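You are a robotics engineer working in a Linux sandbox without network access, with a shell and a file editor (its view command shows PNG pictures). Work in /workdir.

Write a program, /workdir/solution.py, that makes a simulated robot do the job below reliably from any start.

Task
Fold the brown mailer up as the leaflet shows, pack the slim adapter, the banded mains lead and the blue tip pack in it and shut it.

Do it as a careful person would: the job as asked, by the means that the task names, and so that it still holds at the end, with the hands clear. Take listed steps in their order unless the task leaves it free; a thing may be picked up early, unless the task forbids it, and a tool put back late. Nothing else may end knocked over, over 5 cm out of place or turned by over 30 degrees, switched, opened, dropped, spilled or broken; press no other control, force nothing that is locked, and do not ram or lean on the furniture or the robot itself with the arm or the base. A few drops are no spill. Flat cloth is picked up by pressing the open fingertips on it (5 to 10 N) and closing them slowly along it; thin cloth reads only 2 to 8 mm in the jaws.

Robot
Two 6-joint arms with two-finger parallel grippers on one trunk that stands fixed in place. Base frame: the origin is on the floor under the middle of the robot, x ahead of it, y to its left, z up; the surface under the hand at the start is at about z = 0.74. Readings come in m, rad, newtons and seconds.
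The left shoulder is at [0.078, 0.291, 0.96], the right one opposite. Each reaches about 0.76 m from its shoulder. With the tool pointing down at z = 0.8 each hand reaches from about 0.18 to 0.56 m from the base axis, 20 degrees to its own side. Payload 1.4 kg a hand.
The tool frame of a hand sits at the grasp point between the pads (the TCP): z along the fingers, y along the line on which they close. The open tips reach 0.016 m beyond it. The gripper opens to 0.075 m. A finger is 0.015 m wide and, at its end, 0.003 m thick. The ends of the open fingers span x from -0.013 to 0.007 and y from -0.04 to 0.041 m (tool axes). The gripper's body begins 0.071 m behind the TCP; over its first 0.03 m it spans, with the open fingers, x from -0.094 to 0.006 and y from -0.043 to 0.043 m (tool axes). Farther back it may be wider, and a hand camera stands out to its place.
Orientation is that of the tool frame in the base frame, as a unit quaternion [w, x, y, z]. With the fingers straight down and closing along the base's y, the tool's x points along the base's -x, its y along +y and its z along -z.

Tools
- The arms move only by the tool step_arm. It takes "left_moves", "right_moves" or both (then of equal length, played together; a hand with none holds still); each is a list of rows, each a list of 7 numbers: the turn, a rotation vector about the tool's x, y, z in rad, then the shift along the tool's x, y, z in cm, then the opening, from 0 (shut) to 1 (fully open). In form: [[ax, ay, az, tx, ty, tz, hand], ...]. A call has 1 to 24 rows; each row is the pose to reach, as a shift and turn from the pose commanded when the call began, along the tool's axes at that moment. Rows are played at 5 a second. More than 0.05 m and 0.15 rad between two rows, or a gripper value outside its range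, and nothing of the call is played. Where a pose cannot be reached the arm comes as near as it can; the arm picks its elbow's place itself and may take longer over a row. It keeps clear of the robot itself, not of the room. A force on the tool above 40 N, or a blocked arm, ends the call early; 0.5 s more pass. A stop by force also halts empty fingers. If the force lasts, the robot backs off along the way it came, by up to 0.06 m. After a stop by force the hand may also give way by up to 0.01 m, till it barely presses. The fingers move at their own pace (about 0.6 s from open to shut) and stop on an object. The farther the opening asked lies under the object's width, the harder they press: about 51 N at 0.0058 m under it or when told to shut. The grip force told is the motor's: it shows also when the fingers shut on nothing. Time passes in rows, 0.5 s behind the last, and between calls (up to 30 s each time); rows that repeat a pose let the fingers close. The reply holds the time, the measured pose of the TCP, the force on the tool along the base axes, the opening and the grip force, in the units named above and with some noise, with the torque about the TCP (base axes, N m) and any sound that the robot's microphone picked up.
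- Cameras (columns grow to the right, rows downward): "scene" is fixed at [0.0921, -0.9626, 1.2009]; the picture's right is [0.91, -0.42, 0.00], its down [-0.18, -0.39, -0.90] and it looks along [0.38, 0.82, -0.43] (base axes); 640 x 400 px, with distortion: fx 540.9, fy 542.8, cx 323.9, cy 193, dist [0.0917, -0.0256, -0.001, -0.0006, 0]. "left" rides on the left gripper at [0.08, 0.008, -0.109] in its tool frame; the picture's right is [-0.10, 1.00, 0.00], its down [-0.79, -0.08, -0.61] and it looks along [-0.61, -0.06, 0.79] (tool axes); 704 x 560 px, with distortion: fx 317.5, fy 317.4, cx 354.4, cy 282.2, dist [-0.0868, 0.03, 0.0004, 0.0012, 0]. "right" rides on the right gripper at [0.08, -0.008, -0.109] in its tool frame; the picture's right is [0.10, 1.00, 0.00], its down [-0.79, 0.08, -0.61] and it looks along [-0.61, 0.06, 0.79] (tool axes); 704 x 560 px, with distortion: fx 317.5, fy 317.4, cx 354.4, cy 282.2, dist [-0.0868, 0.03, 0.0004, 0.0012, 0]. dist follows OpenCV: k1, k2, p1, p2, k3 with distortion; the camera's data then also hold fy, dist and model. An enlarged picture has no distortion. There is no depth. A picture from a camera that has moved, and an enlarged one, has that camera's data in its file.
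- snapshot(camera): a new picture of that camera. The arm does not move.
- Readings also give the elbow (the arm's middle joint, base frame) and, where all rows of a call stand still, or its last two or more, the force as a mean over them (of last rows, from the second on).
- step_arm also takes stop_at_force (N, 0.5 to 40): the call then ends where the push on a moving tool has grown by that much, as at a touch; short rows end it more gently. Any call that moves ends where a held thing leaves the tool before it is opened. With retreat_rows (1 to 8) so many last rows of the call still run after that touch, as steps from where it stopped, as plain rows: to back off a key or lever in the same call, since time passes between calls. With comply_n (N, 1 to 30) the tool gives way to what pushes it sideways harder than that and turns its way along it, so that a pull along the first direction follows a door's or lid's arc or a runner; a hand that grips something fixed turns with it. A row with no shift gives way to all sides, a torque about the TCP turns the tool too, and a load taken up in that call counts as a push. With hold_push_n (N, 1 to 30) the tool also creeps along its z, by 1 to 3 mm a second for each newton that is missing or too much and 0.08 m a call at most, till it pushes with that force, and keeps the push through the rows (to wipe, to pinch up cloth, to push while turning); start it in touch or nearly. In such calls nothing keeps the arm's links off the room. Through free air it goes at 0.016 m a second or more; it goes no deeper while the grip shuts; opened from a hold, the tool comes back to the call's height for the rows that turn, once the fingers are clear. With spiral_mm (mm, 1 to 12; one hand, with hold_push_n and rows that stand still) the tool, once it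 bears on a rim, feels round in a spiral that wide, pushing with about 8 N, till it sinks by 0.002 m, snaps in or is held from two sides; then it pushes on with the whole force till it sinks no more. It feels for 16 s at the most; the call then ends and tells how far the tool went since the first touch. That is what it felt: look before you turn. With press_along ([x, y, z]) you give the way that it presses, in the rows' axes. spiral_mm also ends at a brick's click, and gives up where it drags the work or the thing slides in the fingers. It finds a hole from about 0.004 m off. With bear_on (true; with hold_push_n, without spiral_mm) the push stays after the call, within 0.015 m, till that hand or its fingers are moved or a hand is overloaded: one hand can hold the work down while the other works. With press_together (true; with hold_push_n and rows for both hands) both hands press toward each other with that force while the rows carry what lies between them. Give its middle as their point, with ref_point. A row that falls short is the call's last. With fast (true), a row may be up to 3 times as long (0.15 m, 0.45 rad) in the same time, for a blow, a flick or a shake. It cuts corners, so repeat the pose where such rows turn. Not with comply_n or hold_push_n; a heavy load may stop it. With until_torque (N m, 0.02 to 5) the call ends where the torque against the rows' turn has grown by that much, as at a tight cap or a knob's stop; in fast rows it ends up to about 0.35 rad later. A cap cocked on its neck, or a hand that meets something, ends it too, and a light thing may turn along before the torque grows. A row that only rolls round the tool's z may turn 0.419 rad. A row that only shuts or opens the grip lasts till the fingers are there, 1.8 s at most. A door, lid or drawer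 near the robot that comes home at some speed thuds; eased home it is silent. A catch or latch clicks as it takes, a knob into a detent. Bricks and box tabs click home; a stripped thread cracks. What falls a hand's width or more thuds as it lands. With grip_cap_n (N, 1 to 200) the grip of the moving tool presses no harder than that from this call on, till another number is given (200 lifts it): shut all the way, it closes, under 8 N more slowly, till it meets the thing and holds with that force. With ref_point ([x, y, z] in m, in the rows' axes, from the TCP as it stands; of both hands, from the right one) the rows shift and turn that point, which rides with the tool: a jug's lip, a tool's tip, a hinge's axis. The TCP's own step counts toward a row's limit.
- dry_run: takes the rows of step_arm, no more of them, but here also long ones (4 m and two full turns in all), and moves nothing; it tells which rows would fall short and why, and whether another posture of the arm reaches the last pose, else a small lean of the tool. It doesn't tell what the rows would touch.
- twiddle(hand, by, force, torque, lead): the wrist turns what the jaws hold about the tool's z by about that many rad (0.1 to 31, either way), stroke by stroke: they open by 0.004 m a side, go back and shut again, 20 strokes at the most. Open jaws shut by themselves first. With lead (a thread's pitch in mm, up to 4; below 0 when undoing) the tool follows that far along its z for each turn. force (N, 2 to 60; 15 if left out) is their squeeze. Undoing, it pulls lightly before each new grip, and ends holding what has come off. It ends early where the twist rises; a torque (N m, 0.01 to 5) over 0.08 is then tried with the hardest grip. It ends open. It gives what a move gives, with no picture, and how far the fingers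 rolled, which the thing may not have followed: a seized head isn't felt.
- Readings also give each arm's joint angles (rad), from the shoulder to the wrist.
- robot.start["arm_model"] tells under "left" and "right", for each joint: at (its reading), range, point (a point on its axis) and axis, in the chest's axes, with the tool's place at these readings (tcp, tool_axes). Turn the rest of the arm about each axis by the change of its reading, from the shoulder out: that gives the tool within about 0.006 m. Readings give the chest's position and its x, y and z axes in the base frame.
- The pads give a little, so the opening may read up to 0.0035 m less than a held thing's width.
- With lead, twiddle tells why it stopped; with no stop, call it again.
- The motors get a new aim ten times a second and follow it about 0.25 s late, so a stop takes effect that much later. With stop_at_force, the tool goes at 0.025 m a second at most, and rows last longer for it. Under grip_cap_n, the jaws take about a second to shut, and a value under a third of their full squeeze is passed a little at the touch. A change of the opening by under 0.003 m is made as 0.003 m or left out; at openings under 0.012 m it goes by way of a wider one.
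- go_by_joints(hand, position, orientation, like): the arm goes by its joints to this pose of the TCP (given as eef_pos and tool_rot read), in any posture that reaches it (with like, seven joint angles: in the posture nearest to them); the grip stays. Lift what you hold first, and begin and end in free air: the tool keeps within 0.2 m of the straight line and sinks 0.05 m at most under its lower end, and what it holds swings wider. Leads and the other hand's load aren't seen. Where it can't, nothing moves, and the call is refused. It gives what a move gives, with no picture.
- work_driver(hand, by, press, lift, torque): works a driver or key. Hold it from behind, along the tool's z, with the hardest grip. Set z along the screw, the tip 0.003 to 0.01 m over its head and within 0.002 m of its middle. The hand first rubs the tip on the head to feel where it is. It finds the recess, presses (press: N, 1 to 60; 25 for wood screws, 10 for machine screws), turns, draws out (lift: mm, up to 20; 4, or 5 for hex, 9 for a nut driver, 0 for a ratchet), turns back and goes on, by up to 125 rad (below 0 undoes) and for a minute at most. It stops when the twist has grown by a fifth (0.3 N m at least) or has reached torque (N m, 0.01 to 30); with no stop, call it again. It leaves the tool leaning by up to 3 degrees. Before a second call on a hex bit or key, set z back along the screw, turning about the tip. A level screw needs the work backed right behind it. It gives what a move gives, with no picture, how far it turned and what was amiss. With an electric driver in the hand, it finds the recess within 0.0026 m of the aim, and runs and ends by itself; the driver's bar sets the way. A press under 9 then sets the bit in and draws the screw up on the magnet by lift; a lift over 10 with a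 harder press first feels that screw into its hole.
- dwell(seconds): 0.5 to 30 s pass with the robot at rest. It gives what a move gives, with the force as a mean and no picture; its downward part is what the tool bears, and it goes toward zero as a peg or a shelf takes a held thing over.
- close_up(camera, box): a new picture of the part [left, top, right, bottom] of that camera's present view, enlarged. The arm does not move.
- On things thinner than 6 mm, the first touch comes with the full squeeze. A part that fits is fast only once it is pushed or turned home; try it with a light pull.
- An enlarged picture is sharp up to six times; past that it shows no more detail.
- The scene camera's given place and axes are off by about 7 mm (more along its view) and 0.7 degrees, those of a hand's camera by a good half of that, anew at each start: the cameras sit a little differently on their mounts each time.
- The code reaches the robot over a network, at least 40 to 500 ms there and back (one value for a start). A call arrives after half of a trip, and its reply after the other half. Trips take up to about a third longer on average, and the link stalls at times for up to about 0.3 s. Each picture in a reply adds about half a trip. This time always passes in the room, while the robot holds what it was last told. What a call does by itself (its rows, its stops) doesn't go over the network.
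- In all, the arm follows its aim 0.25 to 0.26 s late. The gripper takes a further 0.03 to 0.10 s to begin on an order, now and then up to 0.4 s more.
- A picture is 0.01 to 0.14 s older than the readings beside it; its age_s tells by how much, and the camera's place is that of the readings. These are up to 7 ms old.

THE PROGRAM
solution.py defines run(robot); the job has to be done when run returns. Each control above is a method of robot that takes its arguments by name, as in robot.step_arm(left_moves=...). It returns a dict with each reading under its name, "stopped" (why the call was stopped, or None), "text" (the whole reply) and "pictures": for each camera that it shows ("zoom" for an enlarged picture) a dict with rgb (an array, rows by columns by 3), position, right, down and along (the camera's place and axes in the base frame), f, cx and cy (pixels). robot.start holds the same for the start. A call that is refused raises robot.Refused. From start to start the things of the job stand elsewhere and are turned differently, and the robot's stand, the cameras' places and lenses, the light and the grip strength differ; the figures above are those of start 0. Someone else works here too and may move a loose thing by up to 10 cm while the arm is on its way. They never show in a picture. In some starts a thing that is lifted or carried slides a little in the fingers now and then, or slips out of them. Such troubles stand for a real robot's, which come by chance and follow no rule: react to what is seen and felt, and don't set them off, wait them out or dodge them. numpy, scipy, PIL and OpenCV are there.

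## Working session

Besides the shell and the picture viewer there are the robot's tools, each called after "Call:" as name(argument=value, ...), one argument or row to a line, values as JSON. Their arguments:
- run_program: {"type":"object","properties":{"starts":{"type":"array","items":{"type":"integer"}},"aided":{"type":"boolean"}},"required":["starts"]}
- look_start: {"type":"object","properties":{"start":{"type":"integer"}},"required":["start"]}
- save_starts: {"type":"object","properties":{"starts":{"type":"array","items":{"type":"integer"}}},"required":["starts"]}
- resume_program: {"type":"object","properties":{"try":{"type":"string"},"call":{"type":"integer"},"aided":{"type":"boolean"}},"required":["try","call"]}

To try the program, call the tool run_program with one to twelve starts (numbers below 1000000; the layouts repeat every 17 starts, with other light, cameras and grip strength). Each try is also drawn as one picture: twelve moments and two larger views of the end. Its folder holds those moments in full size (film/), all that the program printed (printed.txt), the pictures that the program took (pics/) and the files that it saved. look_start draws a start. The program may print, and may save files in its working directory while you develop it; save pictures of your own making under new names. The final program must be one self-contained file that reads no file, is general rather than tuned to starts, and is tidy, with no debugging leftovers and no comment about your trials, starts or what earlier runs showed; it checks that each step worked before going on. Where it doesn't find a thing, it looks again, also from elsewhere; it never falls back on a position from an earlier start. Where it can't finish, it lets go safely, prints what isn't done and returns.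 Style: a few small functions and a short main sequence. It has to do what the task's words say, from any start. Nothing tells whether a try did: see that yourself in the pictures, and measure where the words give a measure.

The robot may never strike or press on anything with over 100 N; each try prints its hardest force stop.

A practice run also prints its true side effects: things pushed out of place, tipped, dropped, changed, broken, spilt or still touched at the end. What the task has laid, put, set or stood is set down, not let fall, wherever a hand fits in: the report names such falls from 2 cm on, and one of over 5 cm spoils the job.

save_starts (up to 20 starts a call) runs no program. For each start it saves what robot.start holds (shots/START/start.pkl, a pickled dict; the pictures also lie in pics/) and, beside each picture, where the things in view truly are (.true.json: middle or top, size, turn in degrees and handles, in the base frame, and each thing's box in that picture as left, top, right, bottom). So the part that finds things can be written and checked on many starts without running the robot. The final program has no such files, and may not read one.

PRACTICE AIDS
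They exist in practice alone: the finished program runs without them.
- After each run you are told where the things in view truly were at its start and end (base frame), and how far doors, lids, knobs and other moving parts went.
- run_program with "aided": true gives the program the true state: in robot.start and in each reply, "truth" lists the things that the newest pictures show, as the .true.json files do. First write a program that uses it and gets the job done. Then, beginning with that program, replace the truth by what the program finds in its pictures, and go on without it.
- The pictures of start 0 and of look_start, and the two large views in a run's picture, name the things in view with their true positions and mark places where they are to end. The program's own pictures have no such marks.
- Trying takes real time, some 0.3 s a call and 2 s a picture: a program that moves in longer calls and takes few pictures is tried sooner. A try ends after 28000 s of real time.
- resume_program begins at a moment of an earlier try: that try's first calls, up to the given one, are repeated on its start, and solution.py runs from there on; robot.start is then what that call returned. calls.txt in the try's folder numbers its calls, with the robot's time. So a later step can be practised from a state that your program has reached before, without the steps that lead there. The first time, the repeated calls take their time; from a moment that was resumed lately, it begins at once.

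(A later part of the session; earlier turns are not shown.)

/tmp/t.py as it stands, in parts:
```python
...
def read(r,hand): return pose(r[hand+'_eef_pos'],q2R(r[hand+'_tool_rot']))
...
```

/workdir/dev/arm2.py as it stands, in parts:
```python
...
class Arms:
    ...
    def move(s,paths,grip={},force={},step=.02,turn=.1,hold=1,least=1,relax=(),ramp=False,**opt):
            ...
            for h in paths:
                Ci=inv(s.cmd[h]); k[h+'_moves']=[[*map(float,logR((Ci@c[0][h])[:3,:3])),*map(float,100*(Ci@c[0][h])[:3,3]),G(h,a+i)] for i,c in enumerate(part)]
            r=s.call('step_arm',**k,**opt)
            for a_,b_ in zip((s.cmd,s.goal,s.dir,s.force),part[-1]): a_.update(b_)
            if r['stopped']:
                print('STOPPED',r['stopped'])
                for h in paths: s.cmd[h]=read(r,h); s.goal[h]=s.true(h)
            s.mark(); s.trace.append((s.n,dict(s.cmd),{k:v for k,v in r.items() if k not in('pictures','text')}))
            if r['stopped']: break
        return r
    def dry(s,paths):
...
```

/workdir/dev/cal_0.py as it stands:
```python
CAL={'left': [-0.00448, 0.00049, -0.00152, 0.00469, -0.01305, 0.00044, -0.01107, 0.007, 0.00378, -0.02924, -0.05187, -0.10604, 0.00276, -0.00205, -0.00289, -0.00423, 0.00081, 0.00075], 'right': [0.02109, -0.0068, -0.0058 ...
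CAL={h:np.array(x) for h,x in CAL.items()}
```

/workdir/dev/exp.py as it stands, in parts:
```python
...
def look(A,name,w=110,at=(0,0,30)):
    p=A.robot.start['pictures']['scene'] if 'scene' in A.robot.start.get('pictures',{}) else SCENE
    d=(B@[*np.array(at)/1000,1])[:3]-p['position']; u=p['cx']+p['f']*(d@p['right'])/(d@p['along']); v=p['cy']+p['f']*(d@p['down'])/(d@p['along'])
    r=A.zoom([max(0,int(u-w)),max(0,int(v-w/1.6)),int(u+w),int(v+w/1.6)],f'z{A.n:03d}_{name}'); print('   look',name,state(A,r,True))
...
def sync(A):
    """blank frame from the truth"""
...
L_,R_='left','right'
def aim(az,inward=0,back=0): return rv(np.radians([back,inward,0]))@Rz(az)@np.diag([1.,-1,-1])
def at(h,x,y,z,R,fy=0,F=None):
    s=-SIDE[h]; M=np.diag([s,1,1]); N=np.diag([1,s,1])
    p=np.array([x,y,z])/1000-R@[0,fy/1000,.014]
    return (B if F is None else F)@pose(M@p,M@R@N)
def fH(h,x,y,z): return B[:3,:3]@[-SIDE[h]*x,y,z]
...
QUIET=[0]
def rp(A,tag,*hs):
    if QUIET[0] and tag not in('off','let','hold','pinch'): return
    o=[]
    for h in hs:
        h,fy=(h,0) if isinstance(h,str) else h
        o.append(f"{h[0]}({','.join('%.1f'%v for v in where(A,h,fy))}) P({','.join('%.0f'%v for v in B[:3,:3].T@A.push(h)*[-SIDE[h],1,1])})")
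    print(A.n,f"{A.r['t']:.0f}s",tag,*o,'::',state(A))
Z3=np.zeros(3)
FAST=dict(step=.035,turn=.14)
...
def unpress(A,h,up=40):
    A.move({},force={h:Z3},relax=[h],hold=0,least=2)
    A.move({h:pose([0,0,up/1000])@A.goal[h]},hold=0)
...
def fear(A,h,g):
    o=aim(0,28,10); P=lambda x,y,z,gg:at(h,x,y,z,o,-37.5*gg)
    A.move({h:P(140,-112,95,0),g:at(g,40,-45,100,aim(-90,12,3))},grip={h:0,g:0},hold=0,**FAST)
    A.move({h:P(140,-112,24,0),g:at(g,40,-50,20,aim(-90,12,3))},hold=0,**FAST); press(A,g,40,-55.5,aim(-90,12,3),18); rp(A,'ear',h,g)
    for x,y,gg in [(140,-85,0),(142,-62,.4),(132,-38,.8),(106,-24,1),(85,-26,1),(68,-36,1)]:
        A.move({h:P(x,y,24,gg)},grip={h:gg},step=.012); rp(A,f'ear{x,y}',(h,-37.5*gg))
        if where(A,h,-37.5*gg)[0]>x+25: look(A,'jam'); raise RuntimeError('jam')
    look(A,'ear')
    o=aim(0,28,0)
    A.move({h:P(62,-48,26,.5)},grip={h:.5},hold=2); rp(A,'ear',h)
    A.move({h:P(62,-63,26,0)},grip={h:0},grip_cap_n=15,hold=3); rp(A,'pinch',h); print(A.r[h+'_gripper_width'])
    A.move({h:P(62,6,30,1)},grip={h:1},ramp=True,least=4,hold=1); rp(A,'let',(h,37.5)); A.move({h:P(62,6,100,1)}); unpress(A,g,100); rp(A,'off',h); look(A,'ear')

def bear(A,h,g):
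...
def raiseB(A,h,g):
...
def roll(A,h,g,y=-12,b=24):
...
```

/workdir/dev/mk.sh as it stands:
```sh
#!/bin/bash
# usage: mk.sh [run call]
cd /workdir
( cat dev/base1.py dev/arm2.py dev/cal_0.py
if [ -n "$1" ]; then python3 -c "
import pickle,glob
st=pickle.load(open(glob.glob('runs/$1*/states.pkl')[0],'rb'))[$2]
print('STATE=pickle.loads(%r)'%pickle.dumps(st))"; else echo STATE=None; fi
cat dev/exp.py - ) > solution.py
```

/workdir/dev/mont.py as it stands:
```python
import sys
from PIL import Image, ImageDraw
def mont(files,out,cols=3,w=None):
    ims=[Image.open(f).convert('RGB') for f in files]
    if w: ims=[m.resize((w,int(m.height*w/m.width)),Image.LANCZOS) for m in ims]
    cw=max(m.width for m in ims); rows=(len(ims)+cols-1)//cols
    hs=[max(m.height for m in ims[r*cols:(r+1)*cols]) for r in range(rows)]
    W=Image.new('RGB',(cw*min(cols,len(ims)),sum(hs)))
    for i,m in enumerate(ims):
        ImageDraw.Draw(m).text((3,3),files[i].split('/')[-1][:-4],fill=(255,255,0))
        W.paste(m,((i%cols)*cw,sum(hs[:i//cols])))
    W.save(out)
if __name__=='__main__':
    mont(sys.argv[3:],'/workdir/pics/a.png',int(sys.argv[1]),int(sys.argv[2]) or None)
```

```bash
cd /workdir; python3 - <<'EOF'
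s=open('dev/exp.py').read()
a=s.index("    A.move({h:P(62,6,30,1)}"); b=s.index("\n",a)
s=s[:a]+"    A.move({},grip={h:.6},hold=2); o=aim(0,28,10); A.move({h:[P(72,-34,24,1),P(88,-26,24,1),P(118,-26,24,1)]},grip={h:1},hold=0); rp(A,'let',h); A.move({h:P(135,-26,100,1)},hold=0,**FAST); unpress(A,g,100); rp(A,'off',h); look(A,'ear')"+s[b:]
open('dev/exp.py','w').write(s)
s=open('dev/arm2.py').read()
s=s.replace("""            if r['stopped']: break
        return r""","""            if r['stopped'] and 'held thing' in r['stopped']:
                return s.move({h:p[-1] for h,p in paths.items()},force=force,step=step,turn=turn,hold=hold)
            if r['stopped'] or 'out of reach' in r['text']: raise RuntimeError('stopped')
        return r""")
open('dev/arm2.py','w').write(s)
EOF
sed -n '/^def fear/,/^def bear/p' dev/exp.py
dev/mk.sh 045 86 <<'EOF'
def main(A):
    QUIET[0]=1
    unpress(A,L_,100)
    fear(A,R_,L_); sync(A)
    fear(A,L_,R_); sync(A)
    A.move({L_:at(L_,60,0,110,aim(-45,25,0)),R_:at(R_,100,0,110,aim(-90,25,10))},hold=0,**FAST)
    A.move({L_:at(L_,30,98,100,aim(-90,20,10)),R_:at(R_,168,92,100,aim(-90,40,15))},hold=0,**FAST)
    bear(A,R_,L_); sync(A)
    A.move({R_:at(R_,125,98,100,aim(-90,20,10)),L_:at(L_,100,92,100,aim(-90,40,15))},hold=0,**FAST)
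    A.move({R_:at(R_,30,98,100,aim(-90,20,10))},hold=0,**FAST)
    bear(A,L_,R_); sync(A)
    A.move({R_:at(R_,60,98,100,aim(-90,20,10))},hold=0,**FAST)
    raiseB(A,L_,R_); sync(A); QUIET[0]=0
    roll(A,R_,L_)
EOF
```

```text
def fear(A,h,g):
    o=aim(0,28,10); P=lambda x,y,z,gg:at(h,x,y,z,o,-37.5*gg)
    A.move({h:P(140,-112,95,0),g:at(g,40,-45,100,aim(-90,12,3))},grip={h:0,g:0},hold=0,**FAST)
    A.move({h:P(140,-112,24,0),g:at(g,40,-50,20,aim(-90,12,3))},hold=0,**FAST); press(A,g,40,-55.5,aim(-90,12,3),18); rp(A,'ear',h,g)
    for x,y,gg in [(140,-85,0),(142,-62,.4),(132,-38,.8),(106,-24,1),(85,-26,1),(68,-36,1)]:
        A.move({h:P(x,y,24,gg)},grip={h:gg},step=.012); rp(A,f'ear{x,y}',(h,-37.5*gg))
        if where(A,h,-37.5*gg)[0]>x+25: look(A,'jam'); raise RuntimeError('jam')
    look(A,'ear')
    o=aim(0,28,0)
    A.move({h:P(62,-48,26,.5)},grip={h:.5},hold=2); rp(A,'ear',h)
    A.move({h:P(62,-63,26,0)},grip={h:0},grip_cap_n=15,hold=3); rp(A,'pinch',h); print(A.r[h+'_gripper_width'])
    A.move({},grip={h:.6},hold=2); o=aim(0,28,10); A.move({h:[P(72,-34,24,1),P(88,-26,24,1),P(118,-26,24,1)]},grip={h:1},hold=0); rp(A,'let',h); A.move({h:P(135,-26,100,1)},hold=0,**FAST); unpress(A,g,100); rp(A,'off',h); look(A,'ear')

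def bear(A,h,g):
```

Call:
resume_program(
  try="045_start0",
  call=86,
  aided=true,
)

```text
start 0: the program ran to its end; ended at 371 s after 118 calls; force stops 0; side effects: sample box left back ear is still touched; sample box right inner is still touched; picture: runs/056_start0/film.png
truly, at the start (base frame, m): brown mailer middle [0.366, -0.027, 0.741], turned -78.0 degrees; slim adapter middle [0.411, 0.278, 0.753], turned -7.0 degrees; brown mailer inside top [0.37, -0.026, 0.743], turned -78.0 degrees; banded mains lead middle [0.544, 0.354, 0.749], turned -165.0 degrees; blue tip pack middle [0.369, -0.336, 0.749], turned -59.0 degrees; brown mailer right front ear middle [0.299, -0.173, 0.741], turned to -0.0 degrees (shut 90.0, open 0.0); brown mailer right outer wall middle [0.395, -0.161, 0.741], turned to 0.0 degrees (shut 90.0, open 0.0); brown mailer front wall middle [0.27, -0.047, 0.741], turned to 0.0 degrees (shut 90.0, open 0.0); brown mailer left inner wall middle [0.321, 0.18, 0.741], turned to 0.0 degrees (shut 90.0, open 0.0); brown mailer left wall top middle [0.328, 0.144, 0.741], turned to 0.0 degrees (shut 90.0, open 0.0); brown mailer right wall top middle [0.403, -0.197, 0.741], turned to 0.0 degrees (shut 90.0, open 0.0); brown mailer left outer wall middle [0.336, 0.108, 0.741], turned to 0.0 degrees (shut 90.0, open 0.0); brown mailer left front ear middle [0.244, 0.079, 0.741], turned to -0.0 degrees (shut 90.0, open 0.0); brown mailer right inner wall middle [0.411, -0.233, 0.741], turned to 0.0 degrees (shut 90.0, open 0.0); brown mailer right back ear middle [0.488, -0.132, 0.741], turned to 0.0 degrees (shut 90.0, open 0.0); brown mailer left back ear middle [0.433, 0.12, 0.741], turned to 0.0 degrees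 (shut 90.0, open 0.0)
truly, at the end (base frame, m): brown mailer middle [0.378, 0.001, 0.741], turned -91.0 degrees; slim adapter middle [0.338, 0.4, 0.753], turned -7.0 degrees; brown mailer inside top [0.382, 0.001, 0.743], turned -91.0 degrees; banded mains lead middle [0.544, 0.354, 0.749], turned -165.0 degrees; blue tip pack middle [0.369, -0.336, 0.749], turned -59.0 degrees; brown mailer right inner wall middle [0.377, -0.078, 0.79], turned to 109.9 degrees (shut 90.0, open 0.0); brown mailer right wall top middle [0.377, -0.101, 0.813], turned to 29.6 degrees (shut 90.0, open 0.0); brown mailer left back ear middle [0.414, 0.099, 0.774], turned to 92.3 degrees (shut 90.0, open 0.0); brown mailer right outer wall middle [0.377, -0.103, 0.776], turned to 89.3 degrees (shut 90.0, open 0.0); brown mailer right front ear middle [0.335, -0.099, 0.779], turned to 89.4 degrees (shut 90.0, open 0.0); brown mailer right back ear middle [0.412, -0.099, 0.774], turned to 90.2 degrees (shut 90.0, open 0.0); brown mailer left front ear middle [0.337, 0.101, 0.779], turned to 89.7 degrees (shut 90.0, open 0.0); brown mailer left outer wall middle [0.379, 0.138, 0.742], turned to 0.5 degrees (shut 90.0, open 0.0); brown mailer left wall top middle [0.38, 0.176, 0.742], turned to -0.8 degrees (shut 90.0, open 0.0); brown mailer left lid wing middle [0.441, 0.118, 0.873], turned to 0.2 degrees (shut 90.0, open 0.0); brown mailer right lid wing middle [0.439, -0.117, 0.873], turned to 0.5 degrees (shut 90.0, open 0.0)
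truly, parts that move: brown mailer right front ear turns from 90 (shut) to 0 (open) degrees: -0 at the start, -33.8 to 162.1 on the way, 89.4 at the end; brown mailer right outer wall turns from 90 (shut) to 0 (open) degrees: 0 at the start, 0 to 90.4 on the way, 89.3 at the end; brown mailer front wall turns from 90 (shut) to 0 (open) degrees: 0 at the start, 0 to 87.1 on the way, 75.7 at the end; brown mailer left inner wall turns from 90 (shut) to 0 (open) degrees: 0 at the start, 0 to 16.3 on the way, 16.3 at the end; brown mailer left wall top turns from 90 (shut) to 0 (open) degrees: 0 at the start, -0.9 to 0 on the way, -0.8 at the end; brown mailer right wall top turns from 90 (shut) to 0 (open) degrees: 0 at the start, -0.9 to 33.7 on the way, 29.6 at the end; brown mailer left outer wall turns from 90 (shut) to 0 (open) degrees: 0 at the start, 0 to 0.6 on the way, 0.5 at the end; brown mailer left front ear turns from 90 (shut) to 0 (open) degrees: -0 at the start, -33.8 to 164.2 on the way, 89.7 at the end
Bear 90
   look B box 2,-4,2 y-88 t0 | LBear 90 | LFear 90 | RFear 89 | B 88 | Lin 16 | RBear 90
   B [0.38, -0.002, 0.742] -88.1
184 338s down r(250.1,-11.6,6.7) P(-2,1,-1) l(102.5,27.0,38.3) P(-0,2,-21) :: box 0,1,2 y-88 t0
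185 340s in r(227.1,-11.7,8.3) P(-1,0,0) :: box 0,0,2 y-88 t0 | Rin 18 | Rtop 2 | Rout 1
186 341s flap r(216.1,-10.9,44.2) P(-1,0,1) :: box 0,0,2 y-88 t0 | Rin 23 | Rtop 5 | Rout 12
187 343s flap r(188.5,-12.2,77.4) P(-2,0,1) :: box -1,0,2 y-89 t0 | Rin 29 | Rtop 9 | Rout 28
188 345s flap r(153.8,-11.3,100.3) P(-2,1,-1) :: box -1,-1,2 y-89 t0 | LBear 91 | Rout 51
189 347s flap r(124.1,-12.2,110.2) P(-2,1,-1) :: box -2,-2,2 y-90 t0 | Rin 27 | Rtop 8 | Rout 68
190 349s open r(119.2,-13.1,115.3) P(1,-0,2) :: box -2,-2,2 y-90 t0 | Rin 25 | Rout 72
191 350s fork140 r(136.2,-13.4,51.1) P(-2,1,-1) r(99.5,-29.0,114.6) P(-2,1,-1) :: box -2,-2,2 y-90 t0 | Rtop 6 | Rout 81
192 352s fork122 r(116.2,-15.6,51.4) P(-1,0,-1) r(79.5,-31.0,115.0) P(-1,0,-1) :: box -2,-3,2 y-91 t0 | LBear 92 | Rout 90
193 354s fork107 r(101.5,-14.5,51.9) P(-3,1,-2) r(65.2,-30.4,115.6) P(-3,1,-2) :: box -3,-4,2 y-91 t0 | Rtop 10 | Rin 30 | RFear 91
   look fork box -3,-4,2 y-91 t0 | LBear 93 | Rtop 10 | Rin 30 | RFear 91 | Rout 90 | LFear 90 | RBear 90
195 356s lam45 r(100.1,-18.8,49.0) P(-2,1,-3) r(48.1,-31.2,101.6) P(-2,1,-3) :: box -5,-7,1 y-93 t0 | Rtop 22 | LBear 95 | Rin 41
0.075 0.1
196 358s lam30 r(101.7,-22.0,45.1) P(-1,1,-4) r(40.7,-28.5,81.4) P(-1,1,-4) :: box -5,-7,2 y-93 t0 | Rtop 31 | Rin 54 | RFear 93 | Rwing 2
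0.0723 1.0
197 361s lam15 r(99.2,-20.8,44.6) P(-0,1,-3) r(35.8,-25.0,62.6) P(-0,1,-3) :: box -5,-7,1 y-93 t0 | Rin 70 | Rtop 34 | F 76
0.0654 0.8
198 362s lam4 r(98.6,-19.1,39.8) P(0,0,-1) r(38.9,-20.7,45.5) P(0,0,-1) :: box -5,-7,2 y-93 t0 | Rin 88 | Rtop 32
0.0602 0.2
199 364s lam2 r(98.3,-19.1,38.8) P(-2,4,-8) r(51.9,-19.8,41.8) P(-2,4,-8) :: box -5,-7,1 y-93 t0 | Rin 102 | Rtop 29
0.0469 3.6
200 365s lam0 r(98.0,-16.5,37.6) P(-1,5,-11) r(68.0,-16.2,39.1) P(-1,5,-11) :: box -5,-6,1 y-93 t0 | Rin 114 | Rtop 27 | RFear 90 | B 90
0.0347 38.5
   look lam box -5,-6,1 y-93 t0 | Rin 113 | Rtop 28 | LBear 94 | Rout 90 | RFear 90 | RBear 90 | LFear 90 | B 90
202 369s shut r(87.6,-8.5,39.9) P(0,3,-6) :: box -3,-2,1 y-91 t0 | Rtop 32 | LBear 92 | Rwing 0
0.0302 25.7
203 371s open r(85.4,-5.2,40.3) P(1,2,-5) :: box -3,-2,1 y-91 t0 | Rin 110 | Rtop 30
   look rolled box -3,-2,1 y-91 t0 | Rin 110 | Rtop 30 | LBear 92 | Rout 89 | RFear 89 | RBear 90 | LFear 90
```

```bash
cd /workdir; head -32 runs/056_start0/printed.txt | cut -c1-170; ls runs/056_start0/*.png; python3 dev/mont.py 3 1500 runs/056_start0/z*_fork.png runs/056_start0/z*_lam.png runs/056_start0/z*_rolled.png
```

```text
   B [0.386, 0.0, 0.741] -88.9
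   look ear box -0,-1,2 y-89 t0 | RFear 144 | F 81 | LFear -34 | Rin 13 | Lin 16 | LBear 13
102 196s pinch r(59.5,-59.8,25.5) P(1,-1,3) :: box -0,-1,2 y-89 t0 | RFear 162 | F 84 | RBear 10
0.0205
104 200s let r(118.7,-67.0,13.5) P(2,-2,7) :: box -0,-1,2 y-89 t0 | RFear 91 | F 81
107 205s off r(133.5,-60.9,93.7) P(1,-2,4) :: box -0,-1,2 y-89 t0 | RFear 89
   look ear box -0,-1,2 y-89 t0 | RFear 89 | F 81 | LFear -34 | Rin 13 | RBear 10 | LBear 13
   B [0.385, 0.0, 0.742] -88.9
   look ear box 0,0,2 y-89 t0 | LFear 142 | F 80 | RFear 89 | Lin 16 | RBear 10 | Rin 13
122 228s pinch l(59.7,-61.8,27.7) P(0,-0,1) :: box 0,0,2 y-89 t0 | LFear 164 | F 82
0.0205
124 232s let l(122.3,-75.0,11.6) P(1,0,5) :: box 0,0,2 y-89 t0 | LFear 91 | F 74
127 237s off l(130.9,-62.3,96.1) P(1,-1,3) :: box 0,0,2 y-89 t0
   look ear box 0,0,2 y-89 t0 | LFear 90 | F 74 | RFear 89 | Lin 16 | LBear 13 | RBear 10
   B [0.385, 0.0, 0.742] -88.9
147 271s off r(124.9,92.6,84.3) P(2,-1,2) :: box 0,0,1 y-89 t0 | RBear 92
   B [0.385, 0.0, 0.741] -88.9
166 303s off l(125.4,91.6,86.2) P(1,-0,2) :: box 0,0,1 y-89 t0 | LBear 92
   B [0.385, 0.0, 0.741] -88.9
0.0021 51.1
0.0021 46.9
181 333s hold l(98.0,22.6,40.9) P(0,2,-16) :: box 2,-5,2 y-88 t0 | LBear 90 | B 88 | RBear 90
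   look B box 2,-4,2 y-88 t0 | LBear 90 | LFear 90 | RFear 89 | B 88 | Lin 16 | RBear 90
   B [0.38, -0.002, 0.742] -88.1
184 338s down r(250.1,-11.6,6.7) P(-2,1,-1) l(102.5,27.0,38.3) P(-0,2,-21) :: box 0,1,2 y-88 t0
185 340s in r(227.1,-11.7,8.3) P(-1,0,0) :: box 0,0,2 y-88 t0 | Rin 18 | Rtop 2 | Rout 1
186 341s flap r(216.1,-10.9,44.2) P(-1,0,1) :: box 0,0,2 y-88 t0 | Rin 23 | Rtop 5 | Rout 12
187 343s flap r(188.5,-12.2,77.4) P(-2,0,1) :: box -1,0,2 y-89 t0 | Rin 29 | Rtop 9 | Rout 28
188 345s flap r(153.8,-11.3,100.3) P(-2,1,-1) :: box -1,-1,2 y-89 t0 | LBear 91 | Rout 51
189 347s flap r(124.1,-12.2,110.2) P(-2,1,-1) :: box -2,-2,2 y-90 t0 | Rin 27 | Rtop 8 | Rout 68
190 349s open r(119.2,-13.1,115.3) P(1,-0,2) :: box -2,-2,2 y-90 t0 | Rin 25 | Rout 72
191 350s fork140 r(136.2,-13.4,51.1) P(-2,1,-1) r(99.5,-29.0,114.6) P(-2,1,-1) :: box -2,-2,2 y-90 t0 | Rtop 6 | Rout 81
runs/056_start0/film.png
runs/056_start0/z099_ear.png
runs/056_start0/z107_ear.png
runs/056_start0/z119_ear.png
runs/056_start0/z127_ear.png
runs/056_start0/z181_B.png
runs/056_start0/z193_fork.png
runs/056_start0/z200_lam.png
runs/056_start0/z203_rolled.png
```

View /workdir/pics/a.png

```text
read_image /workdir/pics/a.png failed: ret.returncode=1, ret.stderr=b'convert: the picture is 4500x930 pixels; each side may be at most 4096\n'
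```

```bash
cd /workdir; python3 dev/mont.py 2 640 runs/056_start0/z127_ear.png runs/056_start0/z*_fork.png runs/056_start0/z*_lam.png runs/056_start0/z*_rolled.png
```

```text
(no output)
```

View /workdir/pics/a.png

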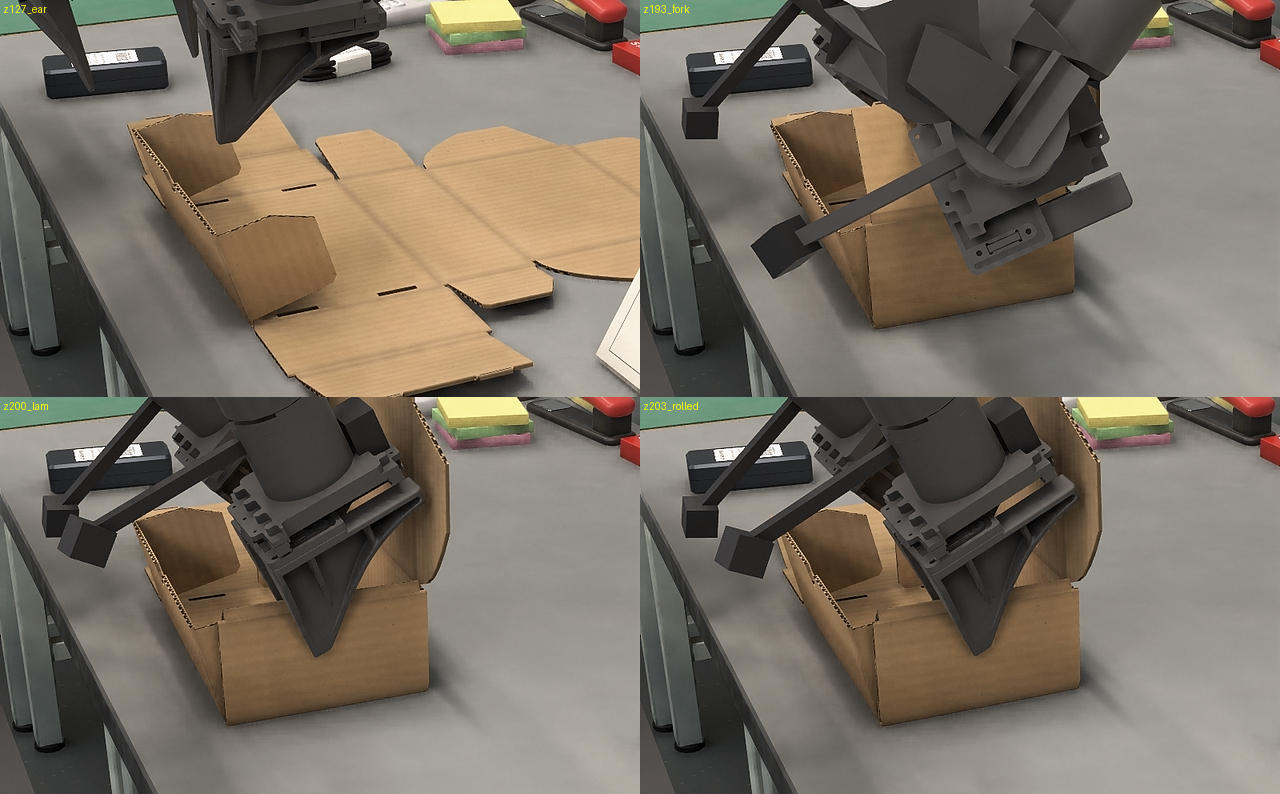

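```bash
cd /workdir; dev/mk.sh 056 182 <<'EOF'
def main(A):
    h=R_; o=aim(0,25,15)
    A.move({h:[at(h,90,-100,110,o),at(h,70,-100,50,o)]},grip={h:0},hold=0,**FAST)
    A.move({h:at(h,70,-64,50,o)},force={h:fH(h,0,1.5,0)},step=.01); rp(A,'F',h); look(A,'F')
    A.move({h:[at(h,70,-100,50,o),at(h,110,-90,120,o)]},force={h:Z3},hold=0); look(A,'F')
    QUIET[0]=0
    roll(A,R_,L_)
EOF
```

```text
(no output)
```

Call:
resume_program(
  try="056_start0",
  call=182,
  aided=true,
)

```text
start 0: the program ran to its end; ended at 384 s after 27 calls; force stops 0; side effects: sample box left back ear is still touched; sample box right inner is still touched; sample box right dust is still touched; picture: runs/057_start0/film.png
truly, at the start (base frame, m): brown mailer middle [0.366, -0.027, 0.741], turned -78.0 degrees; slim adapter middle [0.411, 0.278, 0.753], turned -7.0 degrees; brown mailer inside top [0.37, -0.026, 0.743], turned -78.0 degrees; banded mains lead middle [0.544, 0.354, 0.749], turned -165.0 degrees; blue tip pack middle [0.369, -0.336, 0.749], turned -59.0 degrees; brown mailer right front ear middle [0.299, -0.173, 0.741], turned to -0.0 degrees (shut 90.0, open 0.0); brown mailer right outer wall middle [0.395, -0.161, 0.741], turned to 0.0 degrees (shut 90.0, open 0.0); brown mailer front wall middle [0.27, -0.047, 0.741], turned to 0.0 degrees (shut 90.0, open 0.0); brown mailer left inner wall middle [0.321, 0.18, 0.741], turned to 0.0 degrees (shut 90.0, open 0.0); brown mailer left wall top middle [0.328, 0.144, 0.741], turned to 0.0 degrees (shut 90.0, open 0.0); brown mailer right wall top middle [0.403, -0.197, 0.741], turned to 0.0 degrees (shut 90.0, open 0.0); brown mailer left outer wall middle [0.336, 0.108, 0.741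], turned to 0.0 degrees (shut 90.0, open 0.0); brown mailer left front ear middle [0.244, 0.079, 0.741], turned to -0.0 degrees (shut 90.0, open 0.0); brown mailer right inner wall middle [0.411, -0.233, 0.741], turned to 0.0 degrees (shut 90.0, open 0.0); brown mailer right back ear middle [0.488, -0.132, 0.741], turned to 0.0 degrees (shut 90.0, open 0.0); brown mailer left back ear middle [0.433, 0.12, 0.741], turned to 0.0 degrees (shut 90.0, open 0.0)
truly, at the end (base frame, m): brown mailer middle [0.376, 0.002, 0.742], turned -92.0 degrees; slim adapter middle [0.338, 0.4, 0.753], turned -7.0 degrees; brown mailer inside top [0.38, 0.002, 0.743], turned -92.0 degrees; blue tip pack middle [0.369, -0.336, 0.749], turned -59.0 degrees; brown mailer right outer wall middle [0.373, -0.102, 0.776], turned to 88.7 degrees (shut 90.0, open 0.0); brown mailer right inner wall middle [0.373, -0.085, 0.781], turned to 91.9 degrees (shut 90.0, open 0.0); brown mailer left back ear middle [0.414, 0.099, 0.774], turned to 93.6 degrees (shut 90.0, open 0.0); brown mailer right wall top middle [0.373, -0.1, 0.811], turned to 69.0 degrees (shut 90.0, open 0.0); brown mailer right front ear middle [0.335, -0.097, 0.776], turned to 89.4 degrees (shut 90.0, open 0.0); brown mailer right back ear middle [0.407, -0.099, 0.774], turned to 89.5 degrees (shut 90.0, open 0.0); brown mailer left front ear middle [0.342, 0.103, 0.776], turned to 89.6 degrees (shut 90.0, open 0.0); brown mailer left outer wall middle [0.38, 0.139, 0.742], turned to 0.5 degrees (shut 90.0, open 0.0); brown mailer left wall top middle [0.382, 0.177, 0.742], turned to -0.8 degrees (shut 90.0, open 0.0); brown mailer left lid wing middle [0.442, 0.117, 0.873], turned to 0.2 degrees (shut 90.0, open 0.0);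 brown mailer back wall middle [0.439, 0.0, 0.776], turned to 90.8 degrees (shut 90.0, open 0.0); brown mailer right lid wing middle [0.435, -0.118, 0.873], turned to -0.5 degrees (shut 90.0, open 0.0)
truly, parts that move: brown mailer right front ear turns from 90 (shut) to 0 (open) degrees: -0 at the start, -33.8 to 162.1 on the way, 89.4 at the end; brown mailer right outer wall turns from 90 (shut) to 0 (open) degrees: 0 at the start, 0 to 90.4 on the way, 88.7 at the end; brown mailer front wall turns from 90 (shut) to 0 (open) degrees: 0 at the start, 0 to 92.1 on the way, 86 at the end; brown mailer left inner wall turns from 90 (shut) to 0 (open) degrees: 0 at the start, 0 to 16.3 on the way, 16.3 at the end; brown mailer left wall top turns from 90 (shut) to 0 (open) degrees: 0 at the start, -0.9 to 0 on the way, -0.8 at the end; brown mailer right wall top turns from 90 (shut) to 0 (open) degrees: 0 at the start, -0.9 to 91.9 on the way, 69 at the end; brown mailer left outer wall turns from 90 (shut) to 0 (open) degrees: 0 at the start, 0 to 0.6 on the way, 0.5 at the end; brown mailer left front ear turns from 90 (shut) to 0 (open) degrees: -0 at the start, -33.8 to 164.2 on the way, 89.6 at the end
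2,3,2 y-86 t0 | LBear 88 | RFear 89 | LFear 90 | F 92 | B 88 | RBear 90 | Lin 16
   look F box 2,3,2 y-86 t0 | LBear 88 | LFear 90 | B 88 | RFear 89 | Lin 16 | F 86
189 350s down r(251.5,-11.0,5.5) P(-2,1,-1) l(102.2,26.4,38.7) P(-0,2,-22) :: box 2,4,2 y-86 t0 | Rin 13
190 352s in r(228.0,-11.2,7.7) P(-2,1,-0) :: box 2,3,2 y-86 t0 | Rin 18 | Rtop 2 | Rout 2
191 353s flap r(215.3,-10.9,42.2) P(-1,0,1) :: box 2,3,2 y-86 t0 | Rin 23 | Rtop 5 | Rout 12
192 355s flap r(187.1,-12.0,79.1) P(-1,0,1) :: box 1,2,2 y-87 t0 | Rin 28 | Rtop 8 | Rout 31
193 357s flap r(153.1,-10.6,100.4) P(-1,0,-0) :: box 1,1,2 y-88 t0 | LBear 89 | Rout 53
194 359s flap r(123.6,-10.1,110.5) P(-1,0,-1) :: box 0,1,2 y-88 t0 | Rin 26 | Rout 70
195 361s open r(120.2,-12.3,115.0) P(0,-1,1) :: box 0,0,2 y-88 t0 | Rtop 6 | Rin 24 | Rout 74
196 362s fork140 r(135.5,-12.7,51.8) P(-0,0,-0) r(98.4,-28.0,115.1) P(-0,0,-0) :: box 0,0,2 y-88 t0 | Rout 83
197 364s fork122 r(116.5,-15.5,51.7) P(-1,1,0) r(79.5,-30.6,115.2) P(-1,1,0) :: box -1,-1,2 y-89 t0 | LBear 91 | Rout 90
198 366s fork107 r(102.1,-15.2,53.0) P(-3,1,-1) r(65.6,-30.8,116.6) P(-3,1,-1) :: box -2,-4,2 y-91 t0 | LBear 92 | Rtop 10 | Rin 30
   look fork box -2,-4,2 y-91 t0 | LBear 93 | Rtop 10 | Rin 30 | LFear 90 | RFear 90 | Rout 90 | RBear 90
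200 368s lam45 r(99.8,-19.4,47.4) P(-1,1,-3) r(47.8,-31.6,100.1) P(-1,1,-3) :: box -5,-7,1 y-93 t0 | Rtop 24 | LBear 95 | Rin 40
0.075 0.1
201 370s lam30 r(101.3,-21.6,44.2) P(0,0,-2) r(40.3,-28.2,80.3) P(0,0,-2) :: box -5,-7,1 y-93 t0 | Rtop 36 | Rin 50 | Rwing 1
0.072 0.5
202 372s lam15 r(99.2,-20.8,44.8) P(-1,1,-4) r(35.9,-25.1,63.0) P(-1,1,-4) :: box -5,-7,1 y-93 t0 | Rin 53 | Rtop 50
0.066 0.5
203 374s lam4 r(99.0,-18.7,39.0) P(-0,0,-1) r(39.3,-20.3,44.4) P(-0,0,-1) :: box -5,-7,2 y-93 t0 | Rin 56 | Rtop 65
0.0592 1.1
204 376s lam2 r(98.9,-17.5,34.7) P(-1,2,-5) r(52.5,-18.2,37.3) P(-1,2,-5) :: box -5,-8,1 y-93 t0 | Rin 59 | Rtop 75
0.0463 0.7
205 378s lam0 r(101.5,-13.8,27.1) P(-0,2,-4) r(71.6,-13.8,27.5) P(-0,2,-4) :: box -5,-7,2 y-93 t0 | Rin 64 | Rout 89 | Rtop 92 | B 90
0.03 1.2
   look lam box -5,-7,2 y-93 t0 | Rin 64 | Rout 89 | LBear 95 | Rtop 92 | RFear 90 | RBear 90 | LFear 90 | B 90
207 381s shut r(95.9,-9.7,29.9) P(0,0,0) :: box -4,-5,2 y-92 t0 | Rin 109 | Rtop 71
0.0094 27.2
208 383s open r(95.3,-8.8,30.0) P(1,-0,0) :: box -4,-5,2 y-92 t0 | Rin 92 | LBear 94 | Rtop 69
   look rolled box -4,-5,2 y-92 t0 | Rout 89 | Rin 92 | LBear 94 | Rtop 69 | RFear 89 | RBear 90 | LFear 90 | B 91
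```

```bash
cd /workdir; ls; ls dev; wc -l dev/*.py; cat dev/mk.sh; cat dev/base1.py
```

```text
dev
pics
runs
shots
solution.py
start0
a.txt
arm1.py
arm2.py
b.txt
base0.py
base1.py
cal0.pkl
cal0.py
cal1.py
cal2.py
cal_0.py
cam.py
exp.py
fit0.py
fr.py
geo.py
kfit.py
kin0.py
lay.py
mean.npy
mk.sh
mont.py
pnp.py
showmean.py
t1.py
t2.py
t3.py
t4.py
t5.py
tops.py
   44 dev/arm1.py
   94 dev/arm2.py
   13 dev/base0.py
   49 dev/base1.py
   22 dev/cal0.py
   23 dev/cal1.py
   14 dev/cal2.py
    2 dev/cal_0.py
   26 dev/cam.py
  193 dev/exp.py
   74 dev/fit0.py
   21 dev/fr.py
  135 dev/geo.py
   15 dev/kfit.py
   15 dev/kin0.py
   17 dev/lay.py
   14 dev/mont.py
   10 dev/pnp.py
    8 dev/showmean.py
   19 dev/t1.py
   26 dev/t2.py
    8 dev/t3.py
   23 dev/t4.py
   12 dev/t5.py
   21 dev/tops.py
  898 total
#!/bin/bash
# usage: mk.sh [run call]
cd /workdir
( cat dev/base1.py dev/arm2.py dev/cal_0.py
if [ -n "$1" ]; then python3 -c "
import pickle,glob
st=pickle.load(open(glob.glob('runs/$1*/states.pkl')[0],'rb'))[$2]
print('STATE=pickle.loads(%r)'%pickle.dumps(st))"; else echo STATE=None; fi
cat dev/exp.py - ) > solution.py
import time, pickle
import numpy as np
import cv2
from scipy.spatial.transform import Rotation as Rot
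from PIL import Image
np.set_printoptions(precision=4,suppress=True,linewidth=200)
def q2R(q): return Rot.from_quat([q[1],q[2],q[3],q[0]]).as_matrix()
def R2q(R):
    q=Rot.from_matrix(R).as_quat(); return [float(q[3]),float(q[0]),float(q[1]),float(q[2])]
def rv(v): return cv2.Rodrigues(np.asarray(v,float))[0]
def logR(R): return Rot.from_matrix(R).as_rotvec()
DOWN=np.diag([-1.,1,-1])
def Rz(d): return rv([0,0,np.radians(d)])
def Ry(d): return rv([0,np.radians(d),0])
def Rx(d): return rv([np.radians(d),0,0])
def pose(p=(0,0,0),R=np.eye(3)):
    T=np.eye(4); T[:3,:3]=R; T[:3,3]=p; return T
inv=np.linalg.inv
SIDE={'left':1,'right':-1}
LO=np.array([-2.58,-1.535,.035,-1.535,.035,-2.059]); HI=np.array([3.01,2.059,3.054,1.535,3.106,2.059])
def fk(hand,q,frames=False):
    s=SIDE[hand]
    T1=pose([.06,.3*s,.96],rv([0,0,-s*q[0]]))
    T2=T1@pose([.02,0,0],rv([0,q[1],0]))
    T3=T2@pose([0,0,.264],rv([0,q[2]-np.pi/2,0]))
    T4=T3@pose([.245,0,.06],rv([0,q[3]-np.pi/2,0]))
    T5=T4@pose([0,0,-.074],rv([s*(q[4]-np.pi/2),0,0]))
    T6=T5@pose([0,0,0],rv([0,0,s*q[5]]))
    T=T6@pose([-.044,0,-.1663],DOWN)
    return [T1,T2,T3,T4,T5,T6,T] if frames else T
def ik(hand,T):
    s=SIDE[hand]
    w=T[:3,:3]@[-.044,0,-.1663]+T[:3,3]-[.06,.3*s,.96]
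    az=np.arctan2(w[1],w[0]); A=rv([0,0,-az]); w=A@w; R=A@T[:3,:3]; z=R[:,2]
    side=np.arcsin(np.clip(z[1],-1,1)); pitch=np.arctan2(-z[0],-z[2])
    x,h=w[0]-.02+.074*np.sin(pitch),w[2]+.074*np.cos(pitch)
    L1,L2=.264,np.hypot(.245,.06); d=np.hypot(x,h)
    c=(d*d-L1*L1-L2*L2)/(2*L1*L2)
    if abs(c)>1: return None
    e=np.arccos(c); q2=np.arctan2(x,h)-np.arctan2(L2*np.sin(e),L1+L2*np.cos(e))
    q3=e+np.arctan2(.06,.245); q4=pitch+np.pi-q2-q3
    M=(rv([0,pitch,0])@rv([side,0,0])).T@R@DOWN
    return np.array([-s*az,q2,q3,q4,np.pi/2+s*side,s*np.arctan2(M[1,0],M[0,0])])
def margin(hand,T):
    q=ik(hand,T)
    if q is None: return -9
    return min((q-LO).min(),(HI-q).min(),q[2]-.24)
def joints(r,hand): return np.delete(np.array(r[hand+'_joint angles'],float),2)
def read(r,hand): return pose(r[hand+'_eef_pos'],q2R(r[hand+'_tool_rot']))
```

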